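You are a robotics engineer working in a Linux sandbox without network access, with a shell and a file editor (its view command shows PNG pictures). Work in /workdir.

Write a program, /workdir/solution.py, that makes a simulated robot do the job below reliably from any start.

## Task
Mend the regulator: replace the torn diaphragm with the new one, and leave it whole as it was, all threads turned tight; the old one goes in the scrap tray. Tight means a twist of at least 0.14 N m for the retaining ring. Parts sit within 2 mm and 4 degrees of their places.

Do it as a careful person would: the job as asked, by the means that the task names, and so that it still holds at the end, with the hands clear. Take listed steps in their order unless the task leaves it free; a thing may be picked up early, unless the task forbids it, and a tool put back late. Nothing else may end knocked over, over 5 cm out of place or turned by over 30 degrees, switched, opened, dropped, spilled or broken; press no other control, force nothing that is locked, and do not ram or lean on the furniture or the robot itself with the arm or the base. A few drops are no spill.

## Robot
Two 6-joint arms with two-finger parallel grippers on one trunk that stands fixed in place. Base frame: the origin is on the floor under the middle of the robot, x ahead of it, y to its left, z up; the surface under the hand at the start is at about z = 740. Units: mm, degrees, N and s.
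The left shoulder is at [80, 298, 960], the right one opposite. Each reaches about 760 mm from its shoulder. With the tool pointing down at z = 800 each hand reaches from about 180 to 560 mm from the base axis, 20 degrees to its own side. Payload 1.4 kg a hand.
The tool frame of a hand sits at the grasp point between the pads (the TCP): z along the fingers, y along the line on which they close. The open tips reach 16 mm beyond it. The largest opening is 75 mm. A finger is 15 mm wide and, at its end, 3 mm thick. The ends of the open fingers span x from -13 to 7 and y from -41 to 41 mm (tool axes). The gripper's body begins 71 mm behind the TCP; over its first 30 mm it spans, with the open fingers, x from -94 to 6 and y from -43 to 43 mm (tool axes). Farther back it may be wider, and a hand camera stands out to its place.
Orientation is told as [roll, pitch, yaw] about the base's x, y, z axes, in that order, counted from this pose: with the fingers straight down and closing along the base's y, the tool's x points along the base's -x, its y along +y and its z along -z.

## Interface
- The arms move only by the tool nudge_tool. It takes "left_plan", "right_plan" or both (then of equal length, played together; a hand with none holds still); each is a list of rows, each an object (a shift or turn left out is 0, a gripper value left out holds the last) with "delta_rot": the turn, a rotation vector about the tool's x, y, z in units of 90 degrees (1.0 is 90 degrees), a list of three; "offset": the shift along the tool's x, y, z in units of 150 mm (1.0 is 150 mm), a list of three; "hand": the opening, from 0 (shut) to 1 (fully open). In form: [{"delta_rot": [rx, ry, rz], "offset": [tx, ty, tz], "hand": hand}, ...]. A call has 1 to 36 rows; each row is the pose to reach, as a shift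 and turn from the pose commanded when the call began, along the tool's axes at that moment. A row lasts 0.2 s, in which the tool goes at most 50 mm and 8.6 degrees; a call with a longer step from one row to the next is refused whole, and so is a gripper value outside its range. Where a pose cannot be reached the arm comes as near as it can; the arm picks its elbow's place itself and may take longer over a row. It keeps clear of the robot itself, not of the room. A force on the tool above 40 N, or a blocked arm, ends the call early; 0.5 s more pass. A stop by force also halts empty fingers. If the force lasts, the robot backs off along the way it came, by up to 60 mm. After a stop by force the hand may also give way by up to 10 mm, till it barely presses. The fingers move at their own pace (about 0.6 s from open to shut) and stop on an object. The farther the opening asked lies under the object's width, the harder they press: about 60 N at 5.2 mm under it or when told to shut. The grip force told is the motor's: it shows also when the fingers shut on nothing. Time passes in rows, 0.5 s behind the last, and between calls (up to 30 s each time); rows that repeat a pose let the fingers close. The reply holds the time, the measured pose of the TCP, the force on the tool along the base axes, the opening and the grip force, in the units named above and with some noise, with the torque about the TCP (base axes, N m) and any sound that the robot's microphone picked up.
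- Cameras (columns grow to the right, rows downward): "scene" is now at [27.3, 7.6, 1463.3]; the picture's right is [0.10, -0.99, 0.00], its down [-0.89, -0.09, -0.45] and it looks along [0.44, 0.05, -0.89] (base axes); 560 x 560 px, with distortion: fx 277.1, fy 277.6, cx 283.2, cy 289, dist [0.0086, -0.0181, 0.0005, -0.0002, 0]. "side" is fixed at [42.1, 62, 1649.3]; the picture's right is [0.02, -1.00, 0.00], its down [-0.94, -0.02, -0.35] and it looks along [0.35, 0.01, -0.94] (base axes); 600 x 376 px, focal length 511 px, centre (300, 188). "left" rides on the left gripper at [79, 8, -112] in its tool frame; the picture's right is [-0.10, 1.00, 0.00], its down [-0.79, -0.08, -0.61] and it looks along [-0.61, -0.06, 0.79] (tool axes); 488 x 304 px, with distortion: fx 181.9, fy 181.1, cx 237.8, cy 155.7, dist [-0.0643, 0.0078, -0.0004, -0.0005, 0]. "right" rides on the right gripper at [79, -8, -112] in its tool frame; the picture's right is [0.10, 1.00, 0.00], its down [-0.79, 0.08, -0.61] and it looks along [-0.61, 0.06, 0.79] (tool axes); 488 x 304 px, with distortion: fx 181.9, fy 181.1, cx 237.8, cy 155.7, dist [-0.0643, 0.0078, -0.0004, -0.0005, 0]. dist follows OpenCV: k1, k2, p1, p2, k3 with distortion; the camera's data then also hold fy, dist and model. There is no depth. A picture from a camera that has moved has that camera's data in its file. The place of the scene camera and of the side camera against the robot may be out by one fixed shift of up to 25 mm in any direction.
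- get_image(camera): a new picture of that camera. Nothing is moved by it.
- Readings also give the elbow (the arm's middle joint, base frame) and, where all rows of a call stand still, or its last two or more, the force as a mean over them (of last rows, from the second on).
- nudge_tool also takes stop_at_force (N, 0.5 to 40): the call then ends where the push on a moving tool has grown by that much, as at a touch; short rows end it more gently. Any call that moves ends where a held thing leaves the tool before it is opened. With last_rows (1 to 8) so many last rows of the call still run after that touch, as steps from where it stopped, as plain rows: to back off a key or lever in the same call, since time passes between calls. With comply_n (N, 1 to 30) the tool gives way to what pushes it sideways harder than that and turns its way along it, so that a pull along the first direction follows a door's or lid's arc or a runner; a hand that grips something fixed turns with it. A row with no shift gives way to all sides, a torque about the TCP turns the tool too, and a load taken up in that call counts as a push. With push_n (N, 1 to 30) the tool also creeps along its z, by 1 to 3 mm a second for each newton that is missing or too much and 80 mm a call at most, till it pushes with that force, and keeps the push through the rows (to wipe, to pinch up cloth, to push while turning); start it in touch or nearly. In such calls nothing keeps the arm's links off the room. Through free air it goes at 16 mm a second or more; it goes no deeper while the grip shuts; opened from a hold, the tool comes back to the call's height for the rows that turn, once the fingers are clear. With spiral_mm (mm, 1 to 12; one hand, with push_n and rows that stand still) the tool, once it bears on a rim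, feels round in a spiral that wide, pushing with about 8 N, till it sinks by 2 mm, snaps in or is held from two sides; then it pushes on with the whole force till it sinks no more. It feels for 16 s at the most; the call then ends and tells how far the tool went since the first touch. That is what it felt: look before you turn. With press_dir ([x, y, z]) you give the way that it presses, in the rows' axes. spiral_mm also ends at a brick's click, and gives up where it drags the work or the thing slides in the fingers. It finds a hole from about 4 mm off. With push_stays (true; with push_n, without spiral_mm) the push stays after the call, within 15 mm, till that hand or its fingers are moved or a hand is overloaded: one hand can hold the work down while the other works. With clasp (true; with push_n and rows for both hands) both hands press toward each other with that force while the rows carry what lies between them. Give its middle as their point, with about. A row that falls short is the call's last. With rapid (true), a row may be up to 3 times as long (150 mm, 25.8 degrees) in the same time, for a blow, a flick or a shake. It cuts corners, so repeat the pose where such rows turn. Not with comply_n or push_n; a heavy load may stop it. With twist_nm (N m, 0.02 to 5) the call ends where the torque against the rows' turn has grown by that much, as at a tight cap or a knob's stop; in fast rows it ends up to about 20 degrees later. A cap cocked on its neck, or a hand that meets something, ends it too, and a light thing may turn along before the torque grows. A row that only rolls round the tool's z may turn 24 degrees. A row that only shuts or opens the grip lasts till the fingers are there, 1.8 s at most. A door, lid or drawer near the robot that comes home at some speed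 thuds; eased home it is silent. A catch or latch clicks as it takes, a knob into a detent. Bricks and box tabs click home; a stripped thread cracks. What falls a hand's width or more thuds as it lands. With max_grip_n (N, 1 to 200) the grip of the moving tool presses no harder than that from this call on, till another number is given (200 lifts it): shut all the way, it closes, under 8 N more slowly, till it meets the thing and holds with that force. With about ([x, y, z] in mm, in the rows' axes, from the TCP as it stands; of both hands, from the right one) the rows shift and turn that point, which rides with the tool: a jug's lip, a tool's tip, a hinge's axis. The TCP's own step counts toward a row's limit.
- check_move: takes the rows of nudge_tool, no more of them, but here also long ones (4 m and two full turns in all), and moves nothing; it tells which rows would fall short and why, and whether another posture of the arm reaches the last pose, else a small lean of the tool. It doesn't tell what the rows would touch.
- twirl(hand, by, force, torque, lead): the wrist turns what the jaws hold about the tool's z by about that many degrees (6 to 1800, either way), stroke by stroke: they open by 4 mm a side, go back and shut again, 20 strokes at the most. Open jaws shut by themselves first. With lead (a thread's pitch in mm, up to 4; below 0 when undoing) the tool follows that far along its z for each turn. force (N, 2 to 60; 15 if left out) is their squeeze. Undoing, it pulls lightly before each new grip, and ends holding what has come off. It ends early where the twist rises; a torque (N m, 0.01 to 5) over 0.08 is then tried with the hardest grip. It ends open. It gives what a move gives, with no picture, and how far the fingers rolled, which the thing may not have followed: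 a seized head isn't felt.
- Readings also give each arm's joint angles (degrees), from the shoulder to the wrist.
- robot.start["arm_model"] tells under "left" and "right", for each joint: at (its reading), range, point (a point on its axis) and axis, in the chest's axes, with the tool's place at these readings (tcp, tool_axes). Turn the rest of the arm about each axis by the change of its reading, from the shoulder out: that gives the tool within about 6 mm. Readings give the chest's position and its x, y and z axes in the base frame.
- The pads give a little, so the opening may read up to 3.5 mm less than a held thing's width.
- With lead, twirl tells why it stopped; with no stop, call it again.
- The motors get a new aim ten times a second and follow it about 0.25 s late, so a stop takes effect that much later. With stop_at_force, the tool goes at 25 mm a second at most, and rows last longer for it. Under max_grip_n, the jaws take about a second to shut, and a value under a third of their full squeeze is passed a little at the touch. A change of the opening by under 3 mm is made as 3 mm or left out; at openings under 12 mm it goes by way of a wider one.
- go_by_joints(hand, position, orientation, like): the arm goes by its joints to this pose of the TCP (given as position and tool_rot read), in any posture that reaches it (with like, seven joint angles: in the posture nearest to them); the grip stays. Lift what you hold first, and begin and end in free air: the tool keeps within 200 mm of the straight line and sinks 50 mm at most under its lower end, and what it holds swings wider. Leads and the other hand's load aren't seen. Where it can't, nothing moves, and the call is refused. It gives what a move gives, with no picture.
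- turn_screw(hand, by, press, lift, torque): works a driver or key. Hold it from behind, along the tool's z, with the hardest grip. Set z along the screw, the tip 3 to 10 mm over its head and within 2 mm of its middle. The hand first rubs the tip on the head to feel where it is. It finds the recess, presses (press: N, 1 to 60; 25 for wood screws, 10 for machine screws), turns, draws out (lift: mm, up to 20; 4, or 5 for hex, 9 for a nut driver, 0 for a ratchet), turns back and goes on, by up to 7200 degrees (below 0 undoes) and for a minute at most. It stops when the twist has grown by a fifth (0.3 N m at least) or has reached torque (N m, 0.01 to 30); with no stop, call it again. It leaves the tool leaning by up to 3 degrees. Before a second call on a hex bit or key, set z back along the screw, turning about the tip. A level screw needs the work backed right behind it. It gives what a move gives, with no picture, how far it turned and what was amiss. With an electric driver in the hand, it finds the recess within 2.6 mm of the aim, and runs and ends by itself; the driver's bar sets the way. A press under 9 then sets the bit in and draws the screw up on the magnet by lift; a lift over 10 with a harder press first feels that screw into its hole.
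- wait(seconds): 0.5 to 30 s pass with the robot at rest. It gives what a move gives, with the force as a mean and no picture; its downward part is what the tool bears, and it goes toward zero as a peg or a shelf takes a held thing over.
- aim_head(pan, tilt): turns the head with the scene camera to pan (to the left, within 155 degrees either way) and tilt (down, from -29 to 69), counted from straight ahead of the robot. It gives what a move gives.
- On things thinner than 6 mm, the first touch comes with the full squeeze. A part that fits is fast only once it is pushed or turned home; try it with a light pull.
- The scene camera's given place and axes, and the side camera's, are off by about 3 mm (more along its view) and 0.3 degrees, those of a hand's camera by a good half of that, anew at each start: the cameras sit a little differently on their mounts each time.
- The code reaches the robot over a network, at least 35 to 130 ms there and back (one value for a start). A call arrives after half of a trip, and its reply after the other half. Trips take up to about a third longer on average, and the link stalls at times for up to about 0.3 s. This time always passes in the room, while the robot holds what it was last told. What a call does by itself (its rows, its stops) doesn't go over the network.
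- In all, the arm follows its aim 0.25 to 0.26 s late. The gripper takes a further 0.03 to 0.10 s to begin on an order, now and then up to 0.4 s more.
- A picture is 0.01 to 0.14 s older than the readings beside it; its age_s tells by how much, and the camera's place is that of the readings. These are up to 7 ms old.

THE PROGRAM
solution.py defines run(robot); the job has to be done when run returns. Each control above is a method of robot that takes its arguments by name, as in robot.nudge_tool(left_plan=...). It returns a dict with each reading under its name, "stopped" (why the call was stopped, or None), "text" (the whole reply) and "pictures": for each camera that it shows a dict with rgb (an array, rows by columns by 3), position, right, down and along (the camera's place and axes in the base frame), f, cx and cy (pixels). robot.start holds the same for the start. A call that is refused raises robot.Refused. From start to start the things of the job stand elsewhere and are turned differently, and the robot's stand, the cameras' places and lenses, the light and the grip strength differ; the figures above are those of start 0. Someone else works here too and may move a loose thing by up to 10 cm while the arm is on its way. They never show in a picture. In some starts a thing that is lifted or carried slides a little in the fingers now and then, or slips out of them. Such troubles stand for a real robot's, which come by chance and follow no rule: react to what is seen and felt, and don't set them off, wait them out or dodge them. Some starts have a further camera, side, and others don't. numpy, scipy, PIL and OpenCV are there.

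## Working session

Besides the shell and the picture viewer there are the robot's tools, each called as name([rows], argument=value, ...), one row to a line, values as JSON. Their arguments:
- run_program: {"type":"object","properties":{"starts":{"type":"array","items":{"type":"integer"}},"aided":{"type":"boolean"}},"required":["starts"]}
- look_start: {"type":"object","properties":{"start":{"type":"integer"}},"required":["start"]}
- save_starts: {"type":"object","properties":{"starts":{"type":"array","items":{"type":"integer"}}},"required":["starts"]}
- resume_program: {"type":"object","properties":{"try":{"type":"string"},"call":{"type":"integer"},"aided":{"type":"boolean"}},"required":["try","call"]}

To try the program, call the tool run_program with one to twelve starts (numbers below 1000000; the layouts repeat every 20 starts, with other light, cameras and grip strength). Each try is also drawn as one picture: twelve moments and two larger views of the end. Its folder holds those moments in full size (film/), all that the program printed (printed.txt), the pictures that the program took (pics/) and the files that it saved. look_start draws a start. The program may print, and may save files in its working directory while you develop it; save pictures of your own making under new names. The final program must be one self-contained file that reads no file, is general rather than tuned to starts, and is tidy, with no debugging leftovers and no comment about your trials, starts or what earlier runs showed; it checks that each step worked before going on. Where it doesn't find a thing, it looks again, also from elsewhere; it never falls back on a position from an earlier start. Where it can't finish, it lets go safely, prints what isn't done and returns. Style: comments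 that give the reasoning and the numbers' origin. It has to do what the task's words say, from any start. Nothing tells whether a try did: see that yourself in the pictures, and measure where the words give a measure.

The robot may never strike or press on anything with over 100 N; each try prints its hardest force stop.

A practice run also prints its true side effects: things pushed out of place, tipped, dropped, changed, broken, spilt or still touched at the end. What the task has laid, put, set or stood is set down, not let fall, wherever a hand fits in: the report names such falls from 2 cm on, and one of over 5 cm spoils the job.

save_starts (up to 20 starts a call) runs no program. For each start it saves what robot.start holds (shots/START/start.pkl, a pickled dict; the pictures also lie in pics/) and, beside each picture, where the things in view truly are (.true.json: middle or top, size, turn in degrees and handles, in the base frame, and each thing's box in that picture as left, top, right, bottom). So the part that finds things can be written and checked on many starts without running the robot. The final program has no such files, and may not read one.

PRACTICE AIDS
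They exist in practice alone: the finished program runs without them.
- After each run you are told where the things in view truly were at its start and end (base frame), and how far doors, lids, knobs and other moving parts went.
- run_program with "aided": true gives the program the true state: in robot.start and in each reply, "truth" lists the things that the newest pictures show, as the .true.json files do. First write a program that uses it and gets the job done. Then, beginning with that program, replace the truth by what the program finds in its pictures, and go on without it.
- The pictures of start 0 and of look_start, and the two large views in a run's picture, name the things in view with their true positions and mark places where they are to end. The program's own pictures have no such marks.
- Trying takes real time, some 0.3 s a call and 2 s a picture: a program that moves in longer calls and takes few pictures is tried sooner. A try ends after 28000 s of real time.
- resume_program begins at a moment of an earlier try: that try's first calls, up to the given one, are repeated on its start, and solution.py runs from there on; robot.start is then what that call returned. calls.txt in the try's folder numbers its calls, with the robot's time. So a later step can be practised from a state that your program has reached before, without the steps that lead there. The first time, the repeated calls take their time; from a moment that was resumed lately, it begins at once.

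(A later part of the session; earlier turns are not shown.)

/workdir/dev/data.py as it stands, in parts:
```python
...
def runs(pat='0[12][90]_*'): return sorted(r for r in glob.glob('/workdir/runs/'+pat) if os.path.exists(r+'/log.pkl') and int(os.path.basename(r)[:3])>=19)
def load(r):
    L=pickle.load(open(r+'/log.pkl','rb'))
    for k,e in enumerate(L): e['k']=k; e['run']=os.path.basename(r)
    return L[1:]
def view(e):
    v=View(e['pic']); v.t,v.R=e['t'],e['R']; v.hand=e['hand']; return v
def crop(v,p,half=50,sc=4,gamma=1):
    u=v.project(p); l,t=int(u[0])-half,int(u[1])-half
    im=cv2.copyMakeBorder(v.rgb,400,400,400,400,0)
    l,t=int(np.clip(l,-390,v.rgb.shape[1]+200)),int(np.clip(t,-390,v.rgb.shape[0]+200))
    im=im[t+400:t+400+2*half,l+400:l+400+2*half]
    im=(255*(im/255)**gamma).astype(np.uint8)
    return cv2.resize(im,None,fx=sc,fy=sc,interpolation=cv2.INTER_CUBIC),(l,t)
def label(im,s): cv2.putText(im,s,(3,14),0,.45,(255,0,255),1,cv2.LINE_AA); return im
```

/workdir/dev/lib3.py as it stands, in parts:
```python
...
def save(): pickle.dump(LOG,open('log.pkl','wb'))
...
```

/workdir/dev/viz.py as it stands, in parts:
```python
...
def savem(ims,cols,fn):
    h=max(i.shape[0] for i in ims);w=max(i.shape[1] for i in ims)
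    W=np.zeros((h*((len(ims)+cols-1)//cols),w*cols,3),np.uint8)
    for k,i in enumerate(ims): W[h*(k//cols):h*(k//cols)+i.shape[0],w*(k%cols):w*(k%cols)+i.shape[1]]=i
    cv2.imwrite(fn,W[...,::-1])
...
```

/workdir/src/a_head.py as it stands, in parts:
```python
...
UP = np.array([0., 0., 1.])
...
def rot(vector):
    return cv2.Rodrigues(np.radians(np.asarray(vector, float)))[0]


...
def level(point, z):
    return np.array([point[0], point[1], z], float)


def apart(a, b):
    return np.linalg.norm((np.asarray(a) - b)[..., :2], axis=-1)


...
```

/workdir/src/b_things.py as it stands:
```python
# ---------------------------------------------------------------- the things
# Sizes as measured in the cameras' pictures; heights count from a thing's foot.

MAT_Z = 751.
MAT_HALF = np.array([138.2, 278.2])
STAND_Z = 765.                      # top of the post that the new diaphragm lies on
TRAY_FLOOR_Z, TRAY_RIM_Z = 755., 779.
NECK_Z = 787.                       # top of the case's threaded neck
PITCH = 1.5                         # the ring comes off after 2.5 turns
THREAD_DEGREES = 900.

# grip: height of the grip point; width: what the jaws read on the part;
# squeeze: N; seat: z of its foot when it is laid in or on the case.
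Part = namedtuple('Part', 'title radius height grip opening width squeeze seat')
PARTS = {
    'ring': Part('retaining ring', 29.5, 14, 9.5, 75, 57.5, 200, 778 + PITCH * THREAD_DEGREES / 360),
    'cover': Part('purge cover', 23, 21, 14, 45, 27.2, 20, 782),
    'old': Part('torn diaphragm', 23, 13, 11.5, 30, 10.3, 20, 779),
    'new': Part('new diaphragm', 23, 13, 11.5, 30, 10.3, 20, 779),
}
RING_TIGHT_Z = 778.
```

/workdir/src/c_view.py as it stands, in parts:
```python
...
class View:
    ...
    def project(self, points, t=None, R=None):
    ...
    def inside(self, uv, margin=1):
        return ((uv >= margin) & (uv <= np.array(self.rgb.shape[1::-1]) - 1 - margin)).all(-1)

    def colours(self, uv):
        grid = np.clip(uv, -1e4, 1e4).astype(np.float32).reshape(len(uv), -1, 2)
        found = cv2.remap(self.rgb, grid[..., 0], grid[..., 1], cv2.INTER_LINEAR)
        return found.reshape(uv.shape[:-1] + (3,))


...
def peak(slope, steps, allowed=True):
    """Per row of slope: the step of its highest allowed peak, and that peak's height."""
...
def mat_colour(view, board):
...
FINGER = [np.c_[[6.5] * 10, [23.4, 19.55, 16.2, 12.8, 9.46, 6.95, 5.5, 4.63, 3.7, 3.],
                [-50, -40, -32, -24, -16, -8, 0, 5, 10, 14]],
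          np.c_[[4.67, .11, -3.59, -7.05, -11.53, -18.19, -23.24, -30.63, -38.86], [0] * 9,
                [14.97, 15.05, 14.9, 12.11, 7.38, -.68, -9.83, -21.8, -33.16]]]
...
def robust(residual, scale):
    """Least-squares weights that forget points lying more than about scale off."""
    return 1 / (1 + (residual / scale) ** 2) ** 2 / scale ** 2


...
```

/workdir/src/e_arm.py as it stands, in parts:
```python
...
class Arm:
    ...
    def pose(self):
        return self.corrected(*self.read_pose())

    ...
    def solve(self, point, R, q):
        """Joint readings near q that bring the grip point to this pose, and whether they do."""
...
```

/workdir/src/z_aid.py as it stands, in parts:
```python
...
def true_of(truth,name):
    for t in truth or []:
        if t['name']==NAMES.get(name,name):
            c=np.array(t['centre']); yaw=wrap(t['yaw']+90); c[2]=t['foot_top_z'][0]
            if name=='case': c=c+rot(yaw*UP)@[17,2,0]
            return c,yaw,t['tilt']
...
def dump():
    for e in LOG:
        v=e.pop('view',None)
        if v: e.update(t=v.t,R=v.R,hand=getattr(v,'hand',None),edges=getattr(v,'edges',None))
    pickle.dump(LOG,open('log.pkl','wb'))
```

View /workdir/tmp/m1.png

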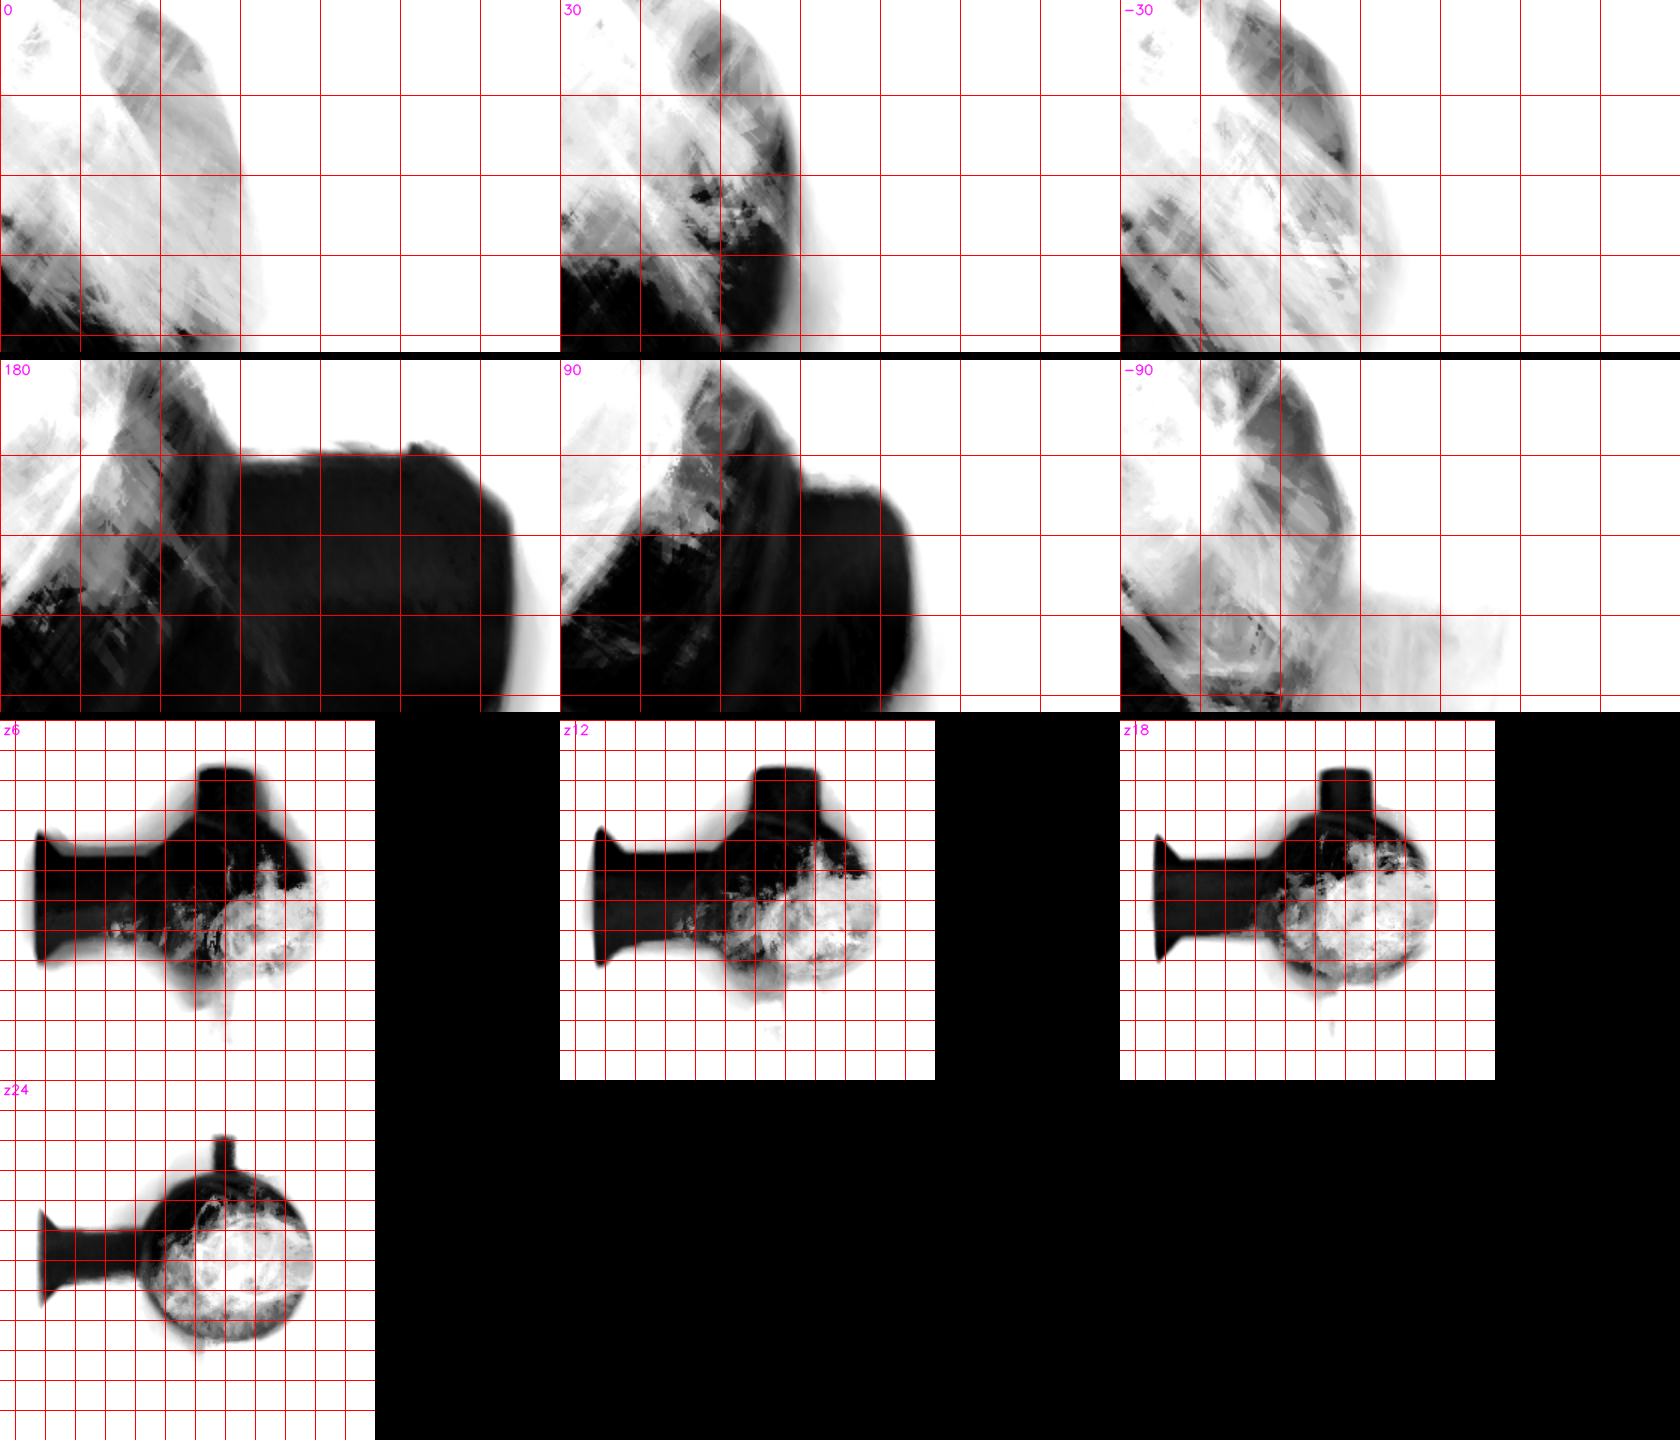

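```bash
cd /workdir; cat > src/d_parts.py <<'EOF'


# ------------------------------------------------------------ finding the parts

MAT, BLACK, YELLOW, BLUE, TAN, WHITE, STEEL, MIRROR, RED, FINGERS = range(10)

# Each thing as a few cylinders: material of the end face and of the wall, bore and outer
# radius, extent along the axis, and for the case's side tubes the bearing of that axis.
Piece = namedtuple('Piece', 'face wall bore radius start end bearing', defaults=[None])
BOSS = [Piece(WHITE, WHITE, 0, 13, 3, 4), Piece(WHITE, WHITE, 0, 5.5, 4, 13)]
SHAPES = {
    'ring': [Piece(STEEL, MIRROR, 27, 29.3, 0, 11), Piece(STEEL, MIRROR, 18.5, 29.3, 11, 14)],
    'cover': [Piece(YELLOW, YELLOW, 0, 23, 0, 4), Piece(YELLOW, YELLOW, 0, 13.7, 4, 21)],
    'old': [Piece(TAN, TAN, 0, 23, 0, 3)] + BOSS,
    'new': [Piece(BLUE, BLUE, 0, 23, 0, 3)] + BOSS,
    'case': [Piece(BLACK, BLACK, 0, 29, 0, 27), Piece(BLACK, BLACK, 24, 26.5, 27, 36),
             Piece(BLACK, BLACK, 0, 14.5, 24, 63, 180), Piece(BLACK, BLACK, 0, 11, 24, 44, 90),
             Piece(MIRROR, MIRROR, 0, 9, 24, 48, -90)],
}
TUBE_Z = 13.5


def solids(name, foot, R):
    """The thing's cylinders in the room, as (piece, origin, axes)."""
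    return [(piece, foot, R) if piece.bearing is None else
            (piece, foot + TUBE_Z * R[:, 2], R @ rot(piece.bearing * UP) @ rot([0, 90, 0]))
            for piece in SHAPES[name]]


def cast(eye, points, bodies):
    """The material that the eye sees toward each point, and how far off, in units of that way."""
    material, depth = np.full(points.shape[:-1], MAT), np.full(points.shape[:-1], np.inf)
    for piece, origin, R in bodies:
        o, d = (eye - origin) @ R, (points - eye) @ R + 1e-9
        ends = (piece.start - o[2]) / d[..., 2], (piece.end - o[2]) / d[..., 2]
        a = d[..., 0] ** 2 + d[..., 1] ** 2
        closest = -(d[..., :2] @ o[:2]) / a
        hole, half = (np.sqrt(np.maximum(0, closest ** 2 + (r * r - o[:2] @ o[:2]) / a))
                      for r in (piece.bore, piece.radius))
        enter = np.maximum(np.minimum(*ends), closest - half)
        enter = np.where(abs(enter - closest) < hole, closest + hole, enter)
        hit = enter < np.minimum(np.minimum(np.maximum(*ends), closest + half), depth)
        material[hit] = np.where(enter == np.minimum(*ends), piece.face, piece.wall)[hit]
        depth[hit] = enter[hit]
    return material, depth


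def finger_mask(view):
    mask = np.zeros(view.rgb.shape[:2], np.uint8)
    if view.hand:
        tcp, R, width = view.hand
        for side in (1, -1):
            points = (np.vstack(FINGER + [[[-50, 0, -50], [-50, 24, -60]]]) + [0, width / 2, 0]) * [1, side, 1]
            cv2.fillConvexPoly(mask, cv2.convexHull(view.project(tcp + points @ R.T).round().astype(np.int32)), 1)
    return cv2.dilate(mask, np.ones((3, 3)))
EOF
cat >> dev/data.py <<'EOF'
def true_scene(e):
    out={}
    for n in('case','ring','cover','old','new'):
        t=true_of(e['truth'],n)
        if t: out[n]=(t[0],rot(t[1]*UP),t[2])
    return out
def hand_view(e):
    v=view(e)
    if e['hand'] is not None: v.hand=(e['hand'][0],e['hand'][1],float(e['hand'][2]))
    return v
def pixel_points(v,uv):
    K=np.array([[v.f[0],0,v.c[0]],[0,v.f[1],v.c[1]],[0,0,1]])
    n=cv2.undistortPointsIter(np.asarray(uv,float).reshape(-1,1,2),K,v.dist,None,None,(3,30,1e-9)).reshape(-1,2)
    return (v.t+np.c_[n,np.ones(len(n))]@v.R.T*100).reshape(uv.shape[:-1]+(3,))
EOF
cat > tmp/stat.py <<'EOF'
import sys; sys.path.insert(0,'/workdir/dev')
from data import *
rows=[]; ims=[]
for ri,run in enumerate(runs()):
  for e in load(run)[5::2]:
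    if e['cam']=='scene' or e['edges']<80: continue
    v=hand_view(e); mat=mat_colour(v,e['board']); sc=true_scene(e)
    B=[b for n,(f,R,t) in sc.items() for b in solids(n,f,R)]
    uv=np.stack(np.meshgrid(np.arange(150,330),np.arange(60,240)),-1).astype(float)
    P=pixel_points(v,uv); m,d=cast(v.t,P,B)
    G=v.t+(P-v.t)*((MAT_Z-v.t[2])/(P[...,2]-v.t[2]))[...,None]
    bad=(m==MAT)&((abs(G[...,:2]-e['board'])>MAT_HALF-4).any(-1)|(apart(G,e['foot']['tray'])<110))
    tr=(m==MAT)&(apart(G,e['foot']['tray'])<25); m[bad]=15; m[tr]=RED
    fm=finger_mask(v)[60:240,150:330]; m[fm>0]=FINGERS
    L=np.log((v.rgb[60:240,150:330]+4)/(mat+4))
    for k in range(10):
        mk=cv2.erode((m==k).astype(np.uint8),np.ones((5,5)))>0
        x=L[mk]
        if len(x)>20: x=x[np.random.randint(len(x),size=40)]; rows.append(np.c_[x,np.full(40,k),np.full(40,ri)])
    if e['k'] in(22,34,38,44,50) and ri<2:
        im=v.rgb[60:240,150:330].astype(np.uint8).copy(); im=cv2.resize(im,None,fx=2,fy=2); M=cv2.resize(m.astype(np.uint8),None,fx=2,fy=2,interpolation=0)
        im[(M!=np.roll(M,1,0))|(M!=np.roll(M,1,1))]=(255,0,255); ims.append(im)
A=np.vstack(rows); np.save('tmp/cols.npy',A)
pal=[(0,200,200),(90,90,90),(255,255,0),(0,80,255),(200,150,80),(255,255,255),(255,0,255),(0,130,0),(255,0,0),(60,60,120)]
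def plot(f,g,xr,yr):
    im=np.zeros((720,720,3),np.uint8); I=np.random.permutation(len(A))
    x=((f[I]-xr[0])/(xr[1]-xr[0])*720).astype(int); y=(719-(g[I]-yr[0])/(yr[1]-yr[0])*720).astype(int); ok=(x>=0)&(x<720)&(y>=0)&(y<720)&(A[I,3]!=9)&(A[I,3]!=7)
    for k in np.arange(-4,4,.5):
        a=int((k-xr[0])/(xr[1]-xr[0])*720); b=int(719-(k-yr[0])/(yr[1]-yr[0])*720)
        if 0<=a<720: im[:,a]=40+40*(k==0)
        if 0<=b<720: im[b]=40+40*(k==0)
    im[y[ok],x[ok]]=np.array(pal)[A[I,3][ok].astype(int)]; return im
savem([plot(A[:,0]-A[:,1],A[:,2]-A[:,1],(-1.2,1.6),(-2.2,.9)),plot(A[:,0]-A[:,2],A[:,1],(-1.6,2.8),(-2.6,.8))],2,'tmp/m2.png')
savem(ims,4,'tmp/m1.png')
for k in range(10):
    x=A[A[:,3]==k]; F=np.c_[x[:,0]-x[:,1],x[:,2]-x[:,1],x[:,1]]; print(k,len(x),*np.percentile(F,[5,50,95],axis=0).T)
EOF
time python tmp/stat.py
```

```text
0 12720 [-0.06 -0.01  0.02] [-0.02  0.    0.04] [-0.41 -0.07  0.09]
1 11760 [-0.05  0.13  0.2 ] [-0.04  0.01  0.11] [-2.19 -1.53 -1.24]
2 10320 [0.32 0.37 0.42] [-2.23 -1.58 -1.1 ] [-1.   -0.25  0.1 ]
3 2680 [-0.7  -0.5  -0.24] [0.3 0.4 0.5] [-1.47 -0.48 -0.15]
4 1720 [0.26 0.31 0.42] [-0.47 -0.39 -0.3 ] [-0.69 -0.2   0.03]
5 3800 [0.11 0.16 0.22] [-0.11 -0.07  0.  ] [-0.82 -0.09  0.28]
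6 9440 [0.09 0.13 0.2 ] [-0.09 -0.03  0.  ] [-0.91 -0.31  0.18]
7 11480 [-0.08 -0.02  0.15] [-0.03  0.04  0.09] [-1.26 -0.37 -0.09]
8 1360 [1.22 1.35 1.45] [-0.16 -0.13 -0.08] [-1.53 -1.09 -0.86]
9 12720 [0.01 0.13 0.21] [-0.1  -0.04  0.04] [-1.81 -1.32 -0.73]
real	0m8.062s
user	0m7.903s
sys	0m0.192s
```

View /workdir/tmp/m2.png

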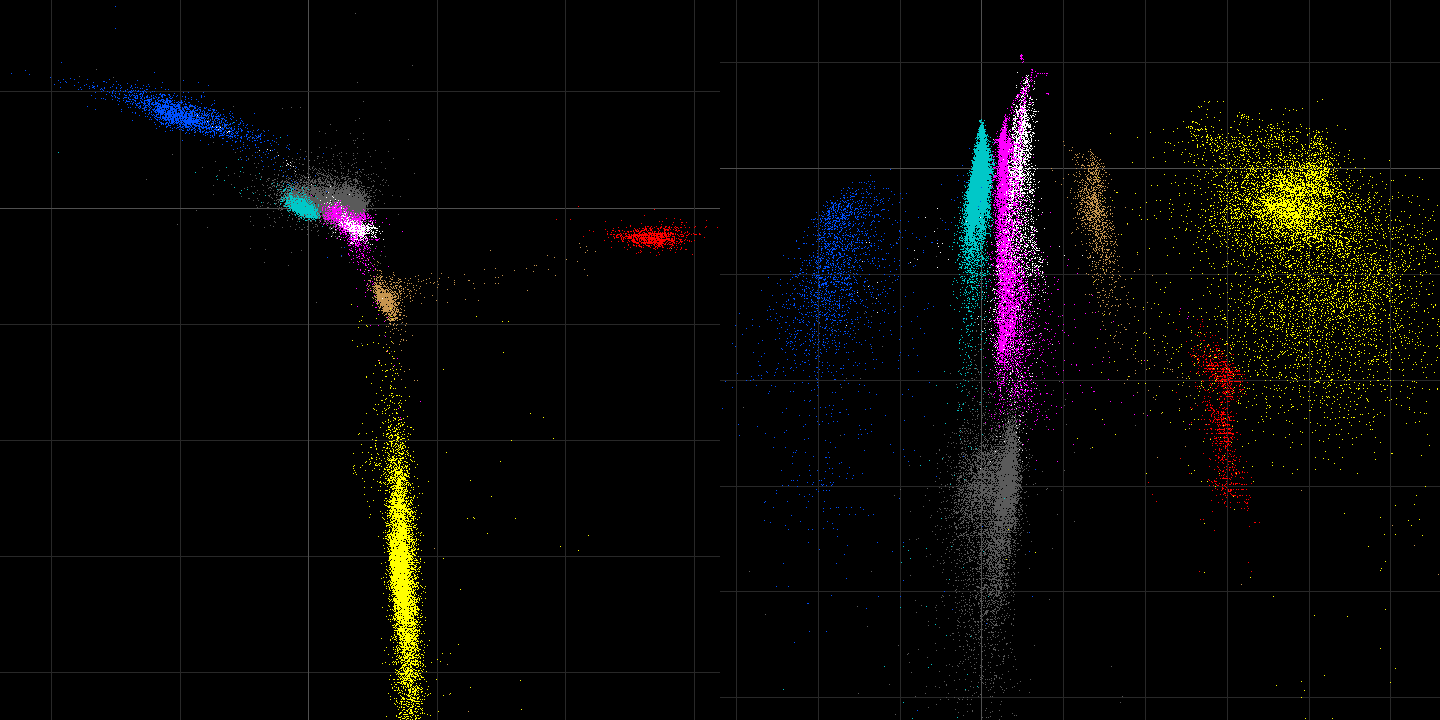

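View /workdir/tmp/m1.png

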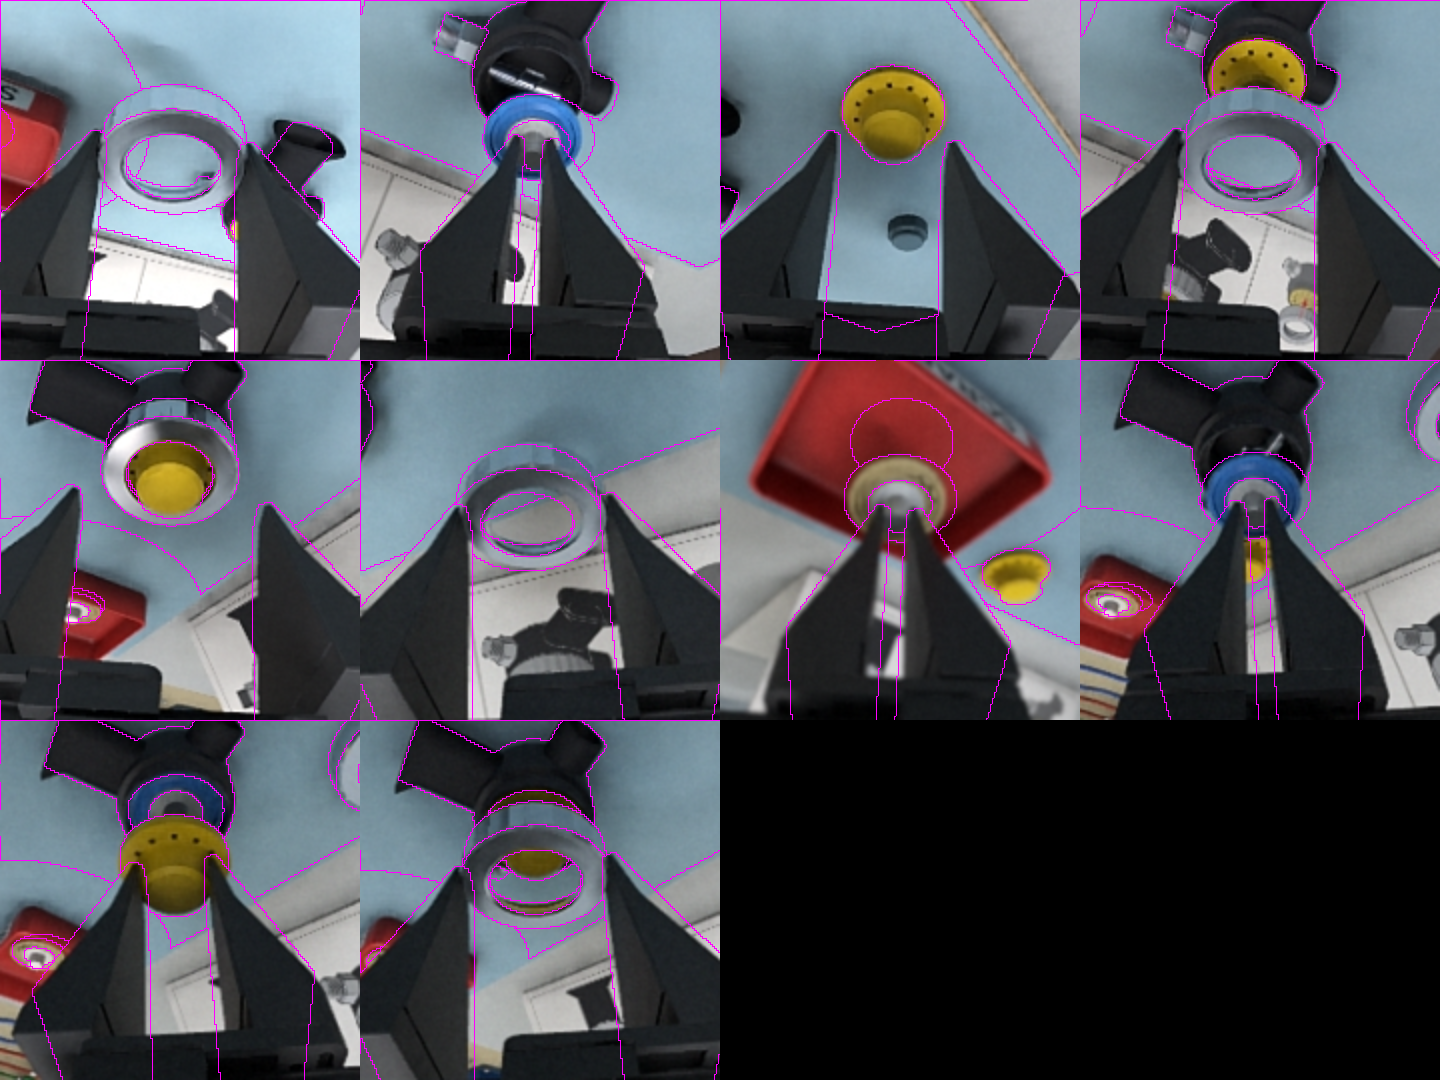

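```bash
cd /workdir; cat > src/d_parts.py <<'EOF'


# ------------------------------------------------------------ finding the parts

MAT, BLACK, YELLOW, BLUE, TAN, GREY, RED, MIRROR = range(8)
# Per material: log(red / green), log(blue / green) and log(green), each less the mat's; then their spreads.
COLOURS = np.array([[-.01, 0, -.1, .04, .035, .3], [.1, .02, -1.6, .12, .09, .35], [.37, -1.5, -.35, .08, .5, .45],
                    [-.5, .4, -.55, .17, .1, .45], [.32, -.39, -.3, .07, .09, .35],
                    [.14, -.04, -.25, .045, .045, .38], [1.25, -.13, -1, .3, .1, .45]])

# Each thing as a few cylinders: material of the end face and of the wall, bore and outer
# radius, extent along the axis, and for the case's side tubes the bearing of that axis.
Piece = namedtuple('Piece', 'face wall bore radius start end bearing', defaults=[None])
BOSS = [Piece(GREY, GREY, 0, 13, 3, 4), Piece(GREY, GREY, 0, 5.5, 4, 13)]
SHAPES = {
    'ring': [Piece(GREY, MIRROR, 27, 29.3, 0, 11), Piece(GREY, MIRROR, 18.5, 29.3, 11, 14)],
    'cover': [Piece(YELLOW, YELLOW, 0, 23, 0, 4), Piece(YELLOW, YELLOW, 0, 13.7, 4, 21)],
    'old': [Piece(TAN, TAN, 0, 23, 0, 3)] + BOSS,
    'new': [Piece(BLUE, BLUE, 0, 23, 0, 3)] + BOSS,
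    'case': [Piece(BLACK, BLACK, 0, 29, 0, 27), Piece(BLACK, BLACK, 24, 26.5, 27, 36),
             Piece(BLACK, BLACK, 0, 14.5, 24, 63, 180), Piece(BLACK, BLACK, 0, 11, 24, 44, 90),
             Piece(MIRROR, MIRROR, 0, 9, 24, 48, -90)],
}
TUBE_Z = 13.5


def solids(name, foot, R):
    """The thing's cylinders in the room, as (piece, origin, axes)."""
    return [(piece, foot, R) if piece.bearing is None else
            (piece, foot + TUBE_Z * R[:, 2], R @ rot(piece.bearing * UP) @ rot([0, 90, 0]))
            for piece in SHAPES[name]]


def cast(eye, points, bodies):
    """The material that the eye sees toward each point, and how far off, in units of that way."""
    material, depth = np.full(points.shape[:-1], MAT), np.full(points.shape[:-1], np.inf)
    for piece, origin, R in bodies:
        o, d = (eye - origin) @ R, (points - eye) @ R + 1e-9
        ends = (piece.start - o[2]) / d[..., 2], (piece.end - o[2]) / d[..., 2]
        a = d[..., 0] ** 2 + d[..., 1] ** 2
        closest = -(d[..., :2] @ o[:2]) / a
        hole, half = (np.sqrt(np.maximum(0, closest ** 2 + (r * r - o[:2] @ o[:2]) / a))
                      for r in (piece.bore, piece.radius))
        enter = np.maximum(np.minimum(*ends), closest - half)
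        enter = np.where(abs(enter - closest) < hole, closest + hole, enter)
        hit = enter < np.minimum(np.minimum(np.maximum(*ends), closest + half), depth)
        material[hit] = np.where(enter == np.minimum(*ends), piece.face, piece.wall)[hit]
        depth[hit] = enter[hit]
    return material, depth


def finger_mask(view):
    mask = np.zeros(view.rgb.shape[:2], np.uint8)
    if view.hand:
        tcp, R, width = view.hand
        for side in (1, -1):
            points = (np.vstack(FINGER + [[[-50, 0, -50], [-50, 24, -60]]]) + [0, width / 2, 0]) * [1, side, 1]
            cv2.fillConvexPoly(mask, cv2.convexHull(view.project(tcp + points @ R.T).round().astype(np.int32)), 1)
    return cv2.dilate(mask, np.ones((3, 3)))


def outline(eye, bodies):
    """Points on the upright cylinders' rims and sides, with unit normals across the line of sight."""
    points, tangents, tags = [], [], []
    for k, (piece, origin, R) in enumerate(bodies):
        if piece.bearing is not None:
            continue
        for radius in filter(None, (piece.bore, piece.radius)):
            angles = np.arange(0, 2 * np.pi, 1.5 / radius)
            spokes = np.c_[np.cos(angles), np.sin(angles)] @ R.T[:2]
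            points += [origin + z * R[:, 2] + radius * spokes for z in (piece.start, piece.end)]
            tangents += [np.cross(R[:, 2], spokes)] * 2
            tags += [np.c_[np.full(len(spokes), k*10+(radius==piece.bore)*2+j), spokes] for j in (0,1)]
        o, heights = (eye - origin) @ R, np.arange(piece.start + 1, piece.end, 2)[:, None]
        for side in (1, -1):
            angle = np.arctan2(o[1], o[0]) + side * np.arccos(min(1, piece.radius / np.hypot(*o[:2])))
            points.append(origin + R @ [np.cos(angle), np.sin(angle), 0] * piece.radius + heights * R[:, 2])
            tangents.append(np.ones_like(heights) * R[:, 2])
            tags.append(np.ones_like(heights) * np.r_[k*10+4, R @ [np.cos(angle), np.sin(angle), 0]])
    points, tangents = np.vstack(points), np.vstack(tangents)
    normals = np.cross(tangents, points - eye)
    return points, tangents, normals / np.linalg.norm(normals, axis=1)[:, None], np.vstack(tags)


def part_edges(view, own, others, reach, gamma=1):
    """The thing's visible outline, how far off along its normals the edges lie (mm), and how sure that is."""
    points, tangents, normals, tags = outline(view.t, own)
    material = cast(view.t, points[:, None] + np.array([-1.6, -.1, .1, 1.6])[:, None] * normals[:, None], own + others)[0]
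    keep = (material[:, 0] == material[:, 1]) & (material[:, 1] != material[:, 2]) & (material[:, 2] == material[:, 3])
    keep &= ~np.isin(material[:, 1:3], (MAT, MIRROR)).all(1)
    points, tangents, normals, tags, material = points[keep], tangents[keep], normals[keep], tags[keep], material[keep]
    if not len(points): return None
    steps = np.arange(-reach - 1, reach + 1.01, .25)
    line = points[:, None] + steps[:, None] * normals[:, None]
    colour = sum(view.colours(view.project(line + k * tangents[:, None])) for k in (-.7, 0, .7)) / 3
    if gamma!=1: colour=128*(colour/128)**gamma
    colour = colour - .6 * colour.mean(2, keepdims=True)
    slope = np.linalg.norm(gaussian_filter1d(colour, 2, axis=1, order=1), axis=2) * 4
    offset, height = peak(slope, steps, abs(steps) <= reach)
    uv = view.project(line[:, [0, len(steps) // 2, -1]])
    free = view.inside(uv).all(1) & (cv2.remap(view.mask, *np.moveaxis(uv.astype(np.float32), -1, 0), cv2.INTER_NEAREST) == 0).all(1)
    good = free & (height > 1.5)
    pixel = np.linalg.norm(points - view.t, axis=1) / view.f[0]
    doubt = pixel * np.hypot(.25, 2.5 / np.maximum(height, 1e-3))
    return [a[good] for a in (points, normals, offset, doubt, tags, material[:,1:3])]


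def fit(view, name, foot, R, others, spread, gamma=1):
    """Shift and tilt the thing till its outline lies on the picture's edges."""
    change, certainty = np.zeros(6), np.diag(1 / np.square(spread))
    for reach in (3, 2, 1.25):
        E = part_edges(view, solids(name, foot + change[:3], rot(change[3:]) @ R), others, reach, gamma)
        if E is None: return None
        points, normals, offset, doubt, tags, mats = E
        A = np.c_[normals, np.radians(np.cross(points - foot - change[:3], normals))]
        offset = offset + A @ change
        for scale in (reach * 2, reach * 1.5, reach, reach):
            w = robust((offset - A @ change) / doubt, max(scale * 1.5, 2)) * max(scale * 1.5, 2) ** 2 / doubt ** 2 * .15
            H = A.T @ (A * w[:, None]) + certainty
            change = np.linalg.solve(H, A.T @ (w * offset))
    return foot + change[:3], rot(change[3:]) @ R, np.linalg.inv(H), (points, normals, offset - A @ change, doubt, tags, mats, w, A)
EOF
cat > tmp/geo.py <<'EOF'
import sys; sys.path.insert(0,'/workdir/dev')
from data import *
import data
gamma=float(sys.argv[1]) if len(sys.argv)>1 else 1
out=[]; ims=[]
for ri,run in enumerate(runs()):
  for e in load(run):
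    if e['cam']=='scene' or e['edges']<80: continue
    if e['step'].startswith(('unscrew','turn the')) and e['k']%4: continue
    v=hand_view(e); v.mask=finger_mask(v); sc=true_scene(e)
    for n,(f,R,t) in sc.items():
        if t>1 or apart(f,v.hand[0])>25: continue
        if n in e['stack'][:-1]: continue
        others=[b for m,(f2,R2,t2) in sc.items() if m!=n for b in solids(m,f2,R2)]
        r=fit(v,n,f,R,others,[3,3,2,.01,.01,.01],gamma)
        if r is None or len(r[3][0])<20: continue
        way=level(f-v.t,0); way/=np.linalg.norm(way)
        out.append(dict(run=ri,k=e['k'],cam=e['cam'],n=n,held=e['held'],stack=e['stack'],true=f,fit=r[0],C=r[2],E=r[3],way=way,t=v.t))
        if ri in(3,4) and e['k'] in (8,21,22,23,24,25,27,28,33,37,38,39,40,41,44,45,46,48,49,50,51):
            im,(l,t)=crop(v,r[0]+[0,0,12],50,3,.7); P,N,res,dbt=r[3][:4]
            for u,x in zip(v.project(P+res[:,None]*N),res/dbt): cv2.circle(im,tuple(((u-[l,t]+.5)*3*4-2).astype(int)),3,(0,255,0) if abs(x)<2 else (255,0,0),-1,cv2.LINE_AA,2)
            ims.append(label(im,'%s %d %s'%(n,e['k'],(r[0]-f).round(1))))
pickle.dump(out,open('tmp/geo.pkl','wb')); savem(ims[:30],6,'tmp/m1.png')
EOF
time python tmp/geo.py
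```

```text
real	0m8.442s
user	0m8.434s
sys	0m0.148s
```

View /workdir/tmp/m1.png

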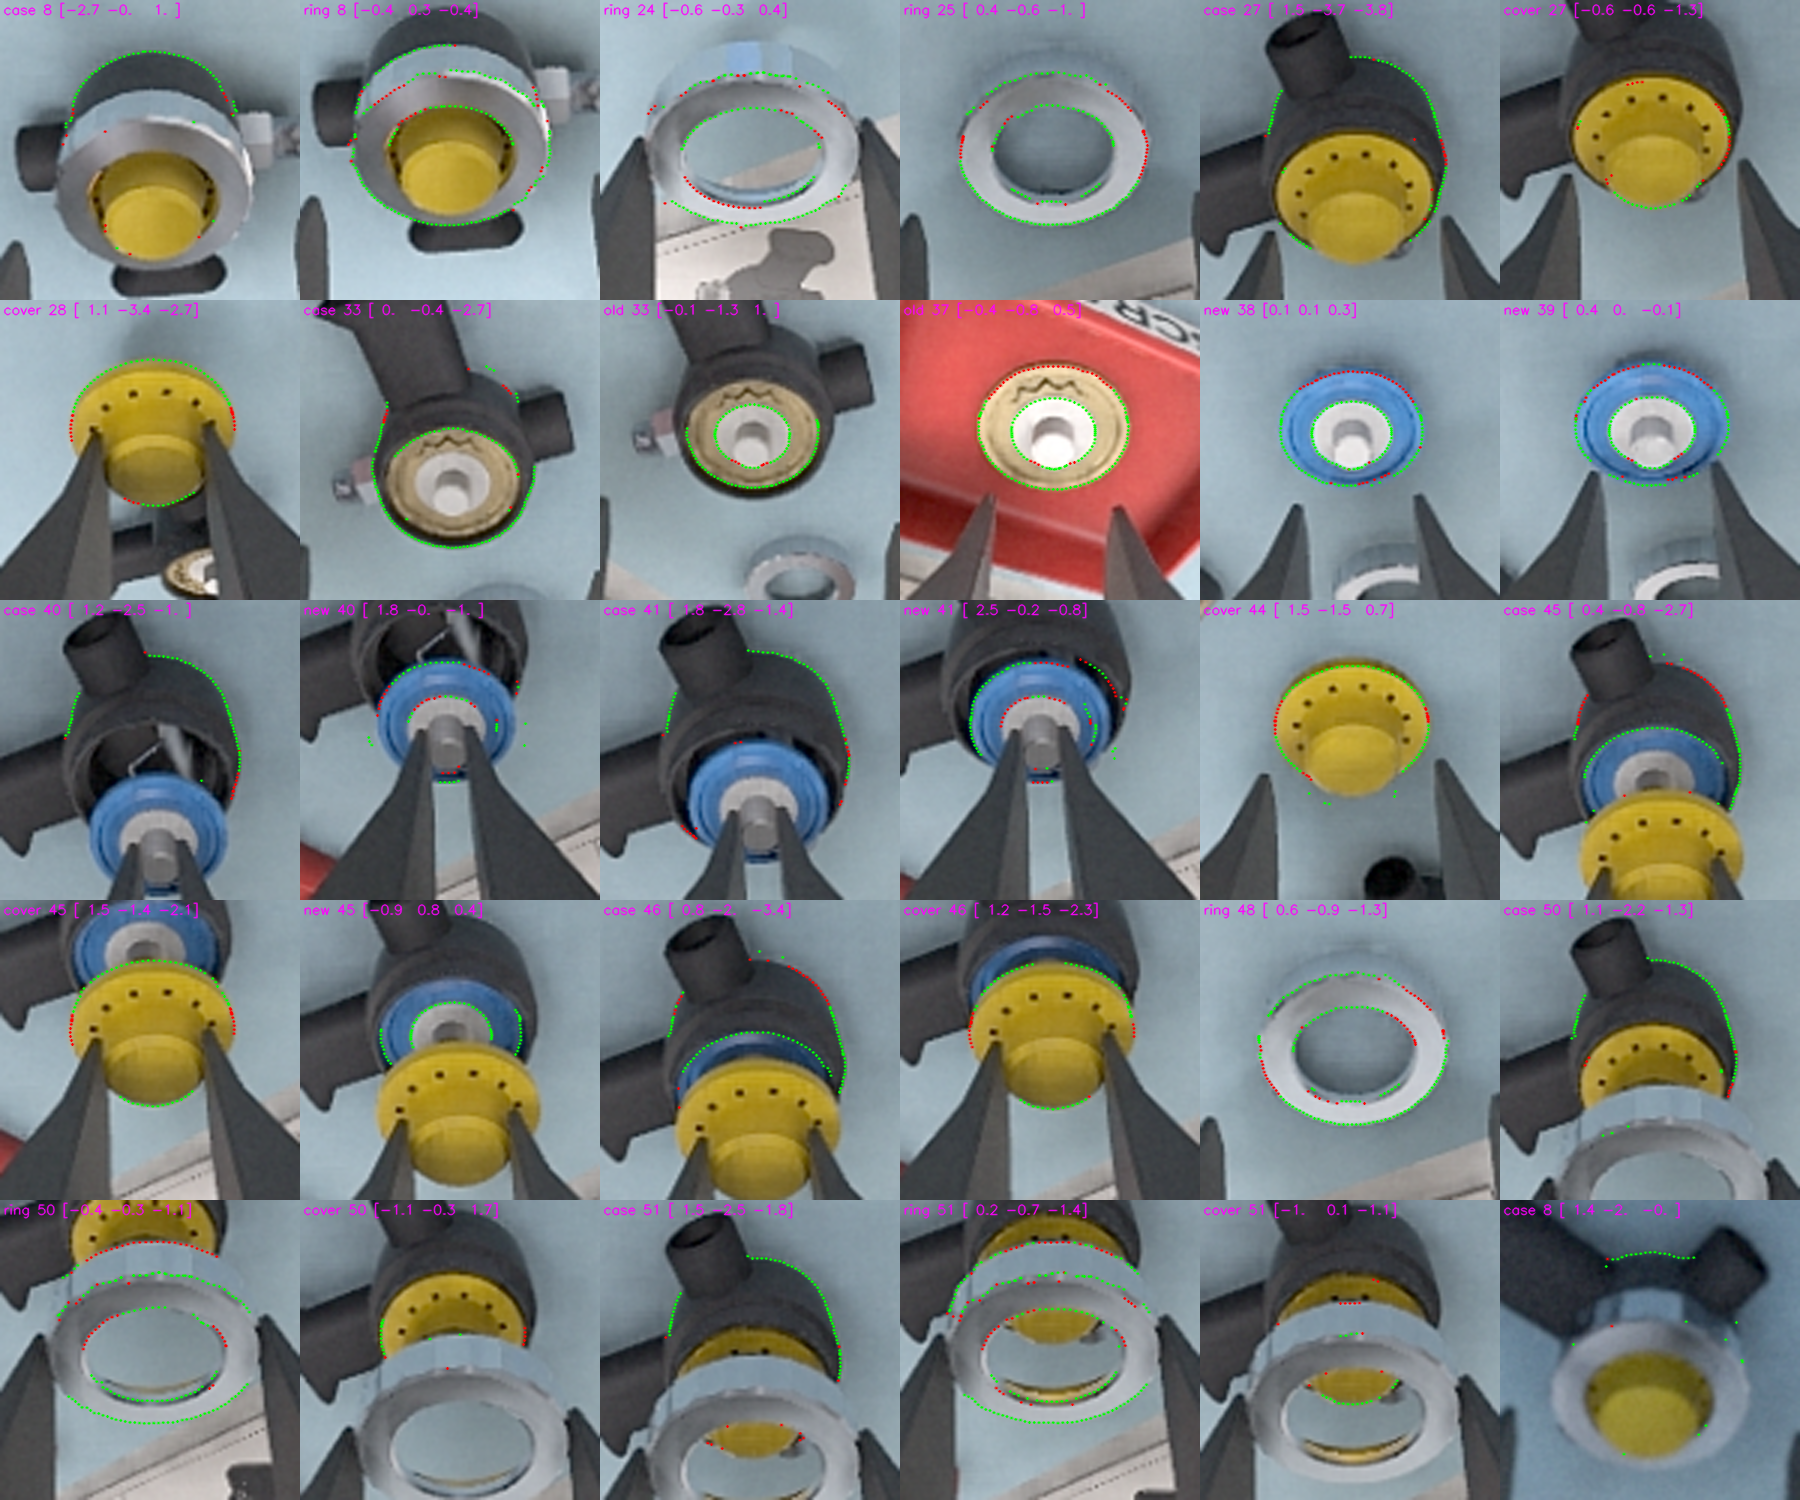

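```bash
cd /workdir; cat > tmp/geo2.py <<'EOF'
import sys; sys.path.insert(0,'/workdir/dev')
from data import *
out=pickle.load(open('tmp/geo.pkl','rb'))
for names in (['case'],['ring'],['cover'],['new'],['old']):
    O=[o for o in out if o['n'] in names]
    tags=sorted({int(t) for o in O for t in o['E'][4][:,0]}); ix={t:i for i,t in enumerate(tags)}; n=2*len(tags)
    g=np.zeros(n); pose=[o['fit']-o['true'] for o in O]
    for it in range(12):
        Hs=np.eye(n)/2.**2; bs=np.zeros(n); keep=[]; R_=[]
        for i,o in enumerate(O):
            P,N,res,dbt,T,M,w,A=o['E']; y=res+N@(o['fit']-o['true'])
            G=np.zeros((len(P),n)); j=np.array([ix[int(t)] for t in T[:,0]])
            G[np.arange(len(P)),2*j]=(N*T[:,1:]).sum(1); G[np.arange(len(P)),2*j+1]=N[:,2]
            r=(y-N@pose[i]-G@g)/dbt; sc=max(2,6-it*.6); w=.15/dbt**2/(1+(r/sc)**2)**2
            Hp=N.T@(N*w[:,None])+np.diag(1/np.array([.8,.8,.9])**2); B=N.T@(G*w[:,None]); bp=N.T@(w*y); Hi=np.linalg.inv(Hp)
            Hs+=G.T@(G*w[:,None])-B.T@Hi@B; bs+=G.T@(w*y)-B.T@Hi@bp; keep.append((Hi,bp,B)); R_.append(np.c_[j,r*dbt])
        g=np.linalg.solve(Hs,bs); pose=[Hi@(bp-B@g) for Hi,bp,B in keep]
    sd=np.sqrt(np.diag(np.linalg.inv(Hs))); R_=np.vstack(R_)
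    print(names,len(O),'pose sd',np.std(pose,0),'mean',np.mean(pose,0))
    for t in tags:
        p=SHAPES[names[0]][t//10]; k=t%10; r=p.bore if k in(2,3) else p.radius; z=p.end if k in(1,3) else p.start; x=R_[R_[:,0]==ix[t],1]
        if len(x)>100: print('   piece',t//10,['out-bot','out-top','in-bot','in-top','side'][k],'n',len(x),'r %.2f -> %.2f (%.2f)  z %.2f -> %.2f (%.2f)  mad %.2f out %.2f'%(r,r+g[2*ix[t]],sd[2*ix[t]],z,z+g[2*ix[t]+1],sd[2*ix[t]+1],1.48*np.median(abs(x)),(abs(x)>.7).mean()))
EOF
python tmp/geo2.py
```

```text
['case'] 268 pose sd [0.46 0.63 0.3 ] mean [-0.08 -0.09  0.  ]
   piece 0 out-bot n 6831 r 29.00 -> 28.26 (0.03)  z 0.00 -> 2.11 (0.13)  mad 0.17 out 0.14
   piece 0 out-top n 3415 r 29.00 -> 28.93 (0.02)  z 27.00 -> 25.16 (0.13)  mad 0.17 out 0.09
   piece 0 side n 2812 r 29.00 -> 28.85 (0.02)  z 0.00 -> 0.00 (2.00)  mad 0.32 out 0.08
   piece 1 out-bot n 274 r 26.50 -> 25.73 (0.12)  z 27.00 -> 27.79 (0.23)  mad 0.99 out 0.48
   piece 1 out-top n 3778 r 26.50 -> 25.78 (0.04)  z 36.00 -> 35.74 (0.10)  mad 0.15 out 0.11
   piece 1 in-bot n 330 r 24.00 -> 23.45 (0.07)  z 27.00 -> 28.79 (0.21)  mad 0.72 out 0.35
   piece 1 in-top n 3283 r 24.00 -> 23.65 (0.04)  z 36.00 -> 34.95 (0.12)  mad 0.17 out 0.06
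['ring'] 171 pose sd [0.63 0.94 0.62] mean [-0.01 -0.17 -0.01]
   piece 0 out-bot n 4138 r 29.30 -> 29.31 (0.04)  z 0.00 -> 0.06 (0.13)  mad 0.15 out 0.05
   piece 0 out-top n 455 r 29.30 -> 29.37 (0.06)  z 11.00 -> 8.23 (0.21)  mad 0.53 out 0.27
   piece 0 in-bot n 177 r 27.00 -> 26.94 (0.10)  z 0.00 -> -0.22 (0.23)  mad 0.54 out 0.38
   piece 0 in-top n 503 r 27.00 -> 26.35 (0.07)  z 11.00 -> 9.09 (0.13)  mad 0.33 out 0.21
   piece 1 out-bot n 455 r 29.30 -> 29.37 (0.06)  z 11.00 -> 8.23 (0.21)  mad 0.53 out 0.27
   piece 1 out-top n 17644 r 29.30 -> 29.26 (0.02)  z 14.00 -> 13.06 (0.10)  mad 0.34 out 0.18
   piece 1 in-bot n 335 r 18.50 -> 19.22 (0.06)  z 11.00 -> 10.94 (0.29)  mad 0.36 out 0.14
   piece 1 in-top n 7511 r 18.50 -> 19.39 (0.02)  z 14.00 -> 13.95 (0.10)  mad 0.23 out 0.15
   piece 1 side n 262 r 29.30 -> 29.28 (0.06)  z 11.00 -> 11.00 (2.00)  mad 0.53 out 0.31
['cover'] 141 pose sd [0.7  0.67 0.85] mean [ 0.1  -0.11  0.  ]
   piece 0 out-bot n 3675 r 23.00 -> 23.33 (0.03)  z 0.00 -> 2.59 (0.13)  mad 0.20 out 0.03
   piece 0 out-top n 3088 r 23.00 -> 23.50 (0.03)  z 4.00 -> 3.95 (0.13)  mad 0.16 out 0.05
   piece 0 side n 454 r 23.00 -> 23.43 (0.04)  z 0.00 -> -0.00 (2.00)  mad 0.24 out 0.02
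   piece 1 out-top n 1551 r 13.70 -> 12.69 (0.08)  z 21.00 -> 21.63 (0.15)  mad 0.20 out 0.20
['new'] 76 pose sd [0.57 0.64 0.31] mean [ 0.15  0.01 -0.  ]
   piece 0 out-bot n 2136 r 23.00 -> 23.08 (0.04)  z 0.00 -> 1.33 (0.17)  mad 0.30 out 0.16
   piece 0 out-top n 2708 r 23.00 -> 23.24 (0.04)  z 3.00 -> 2.75 (0.16)  mad 0.24 out 0.16
   piece 0 side n 121 r 23.00 -> 23.16 (0.08)  z 0.00 -> 0.00 (2.00)  mad 0.35 out 0.21
   piece 1 out-bot n 1939 r 13.00 -> 13.20 (0.04)  z 3.00 -> 2.80 (0.17)  mad 0.14 out 0.11
   piece 1 out-top n 1250 r 13.00 -> 13.14 (0.04)  z 4.00 -> 3.15 (0.17)  mad 0.14 out 0.06
   piece 2 out-top n 210 r 5.50 -> 6.30 (0.27)  z 13.00 -> 12.38 (0.35)  mad 0.16 out 0.15
['old'] 51 pose sd [0.48 0.94 0.52] mean [ 0.24 -0.18 -0.  ]
   piece 0 out-bot n 984 r 23.00 -> 23.16 (0.05)  z 0.00 -> 1.64 (0.21)  mad 0.24 out 0.10
   piece 0 out-top n 2459 r 23.00 -> 23.24 (0.04)  z 3.00 -> 2.92 (0.19)  mad 0.17 out 0.06
   piece 1 out-bot n 1368 r 13.00 -> 13.28 (0.04)  z 3.00 -> 2.83 (0.20)  mad 0.14 out 0.06
   piece 1 out-top n 1263 r 13.00 -> 13.20 (0.04)  z 4.00 -> 2.77 (0.20)  mad 0.15 out 0.05
   piece 2 out-top n 190 r 5.50 -> 6.12 (0.37)  z 13.00 -> 12.44 (0.47)  mad 0.16 out 0.06
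```

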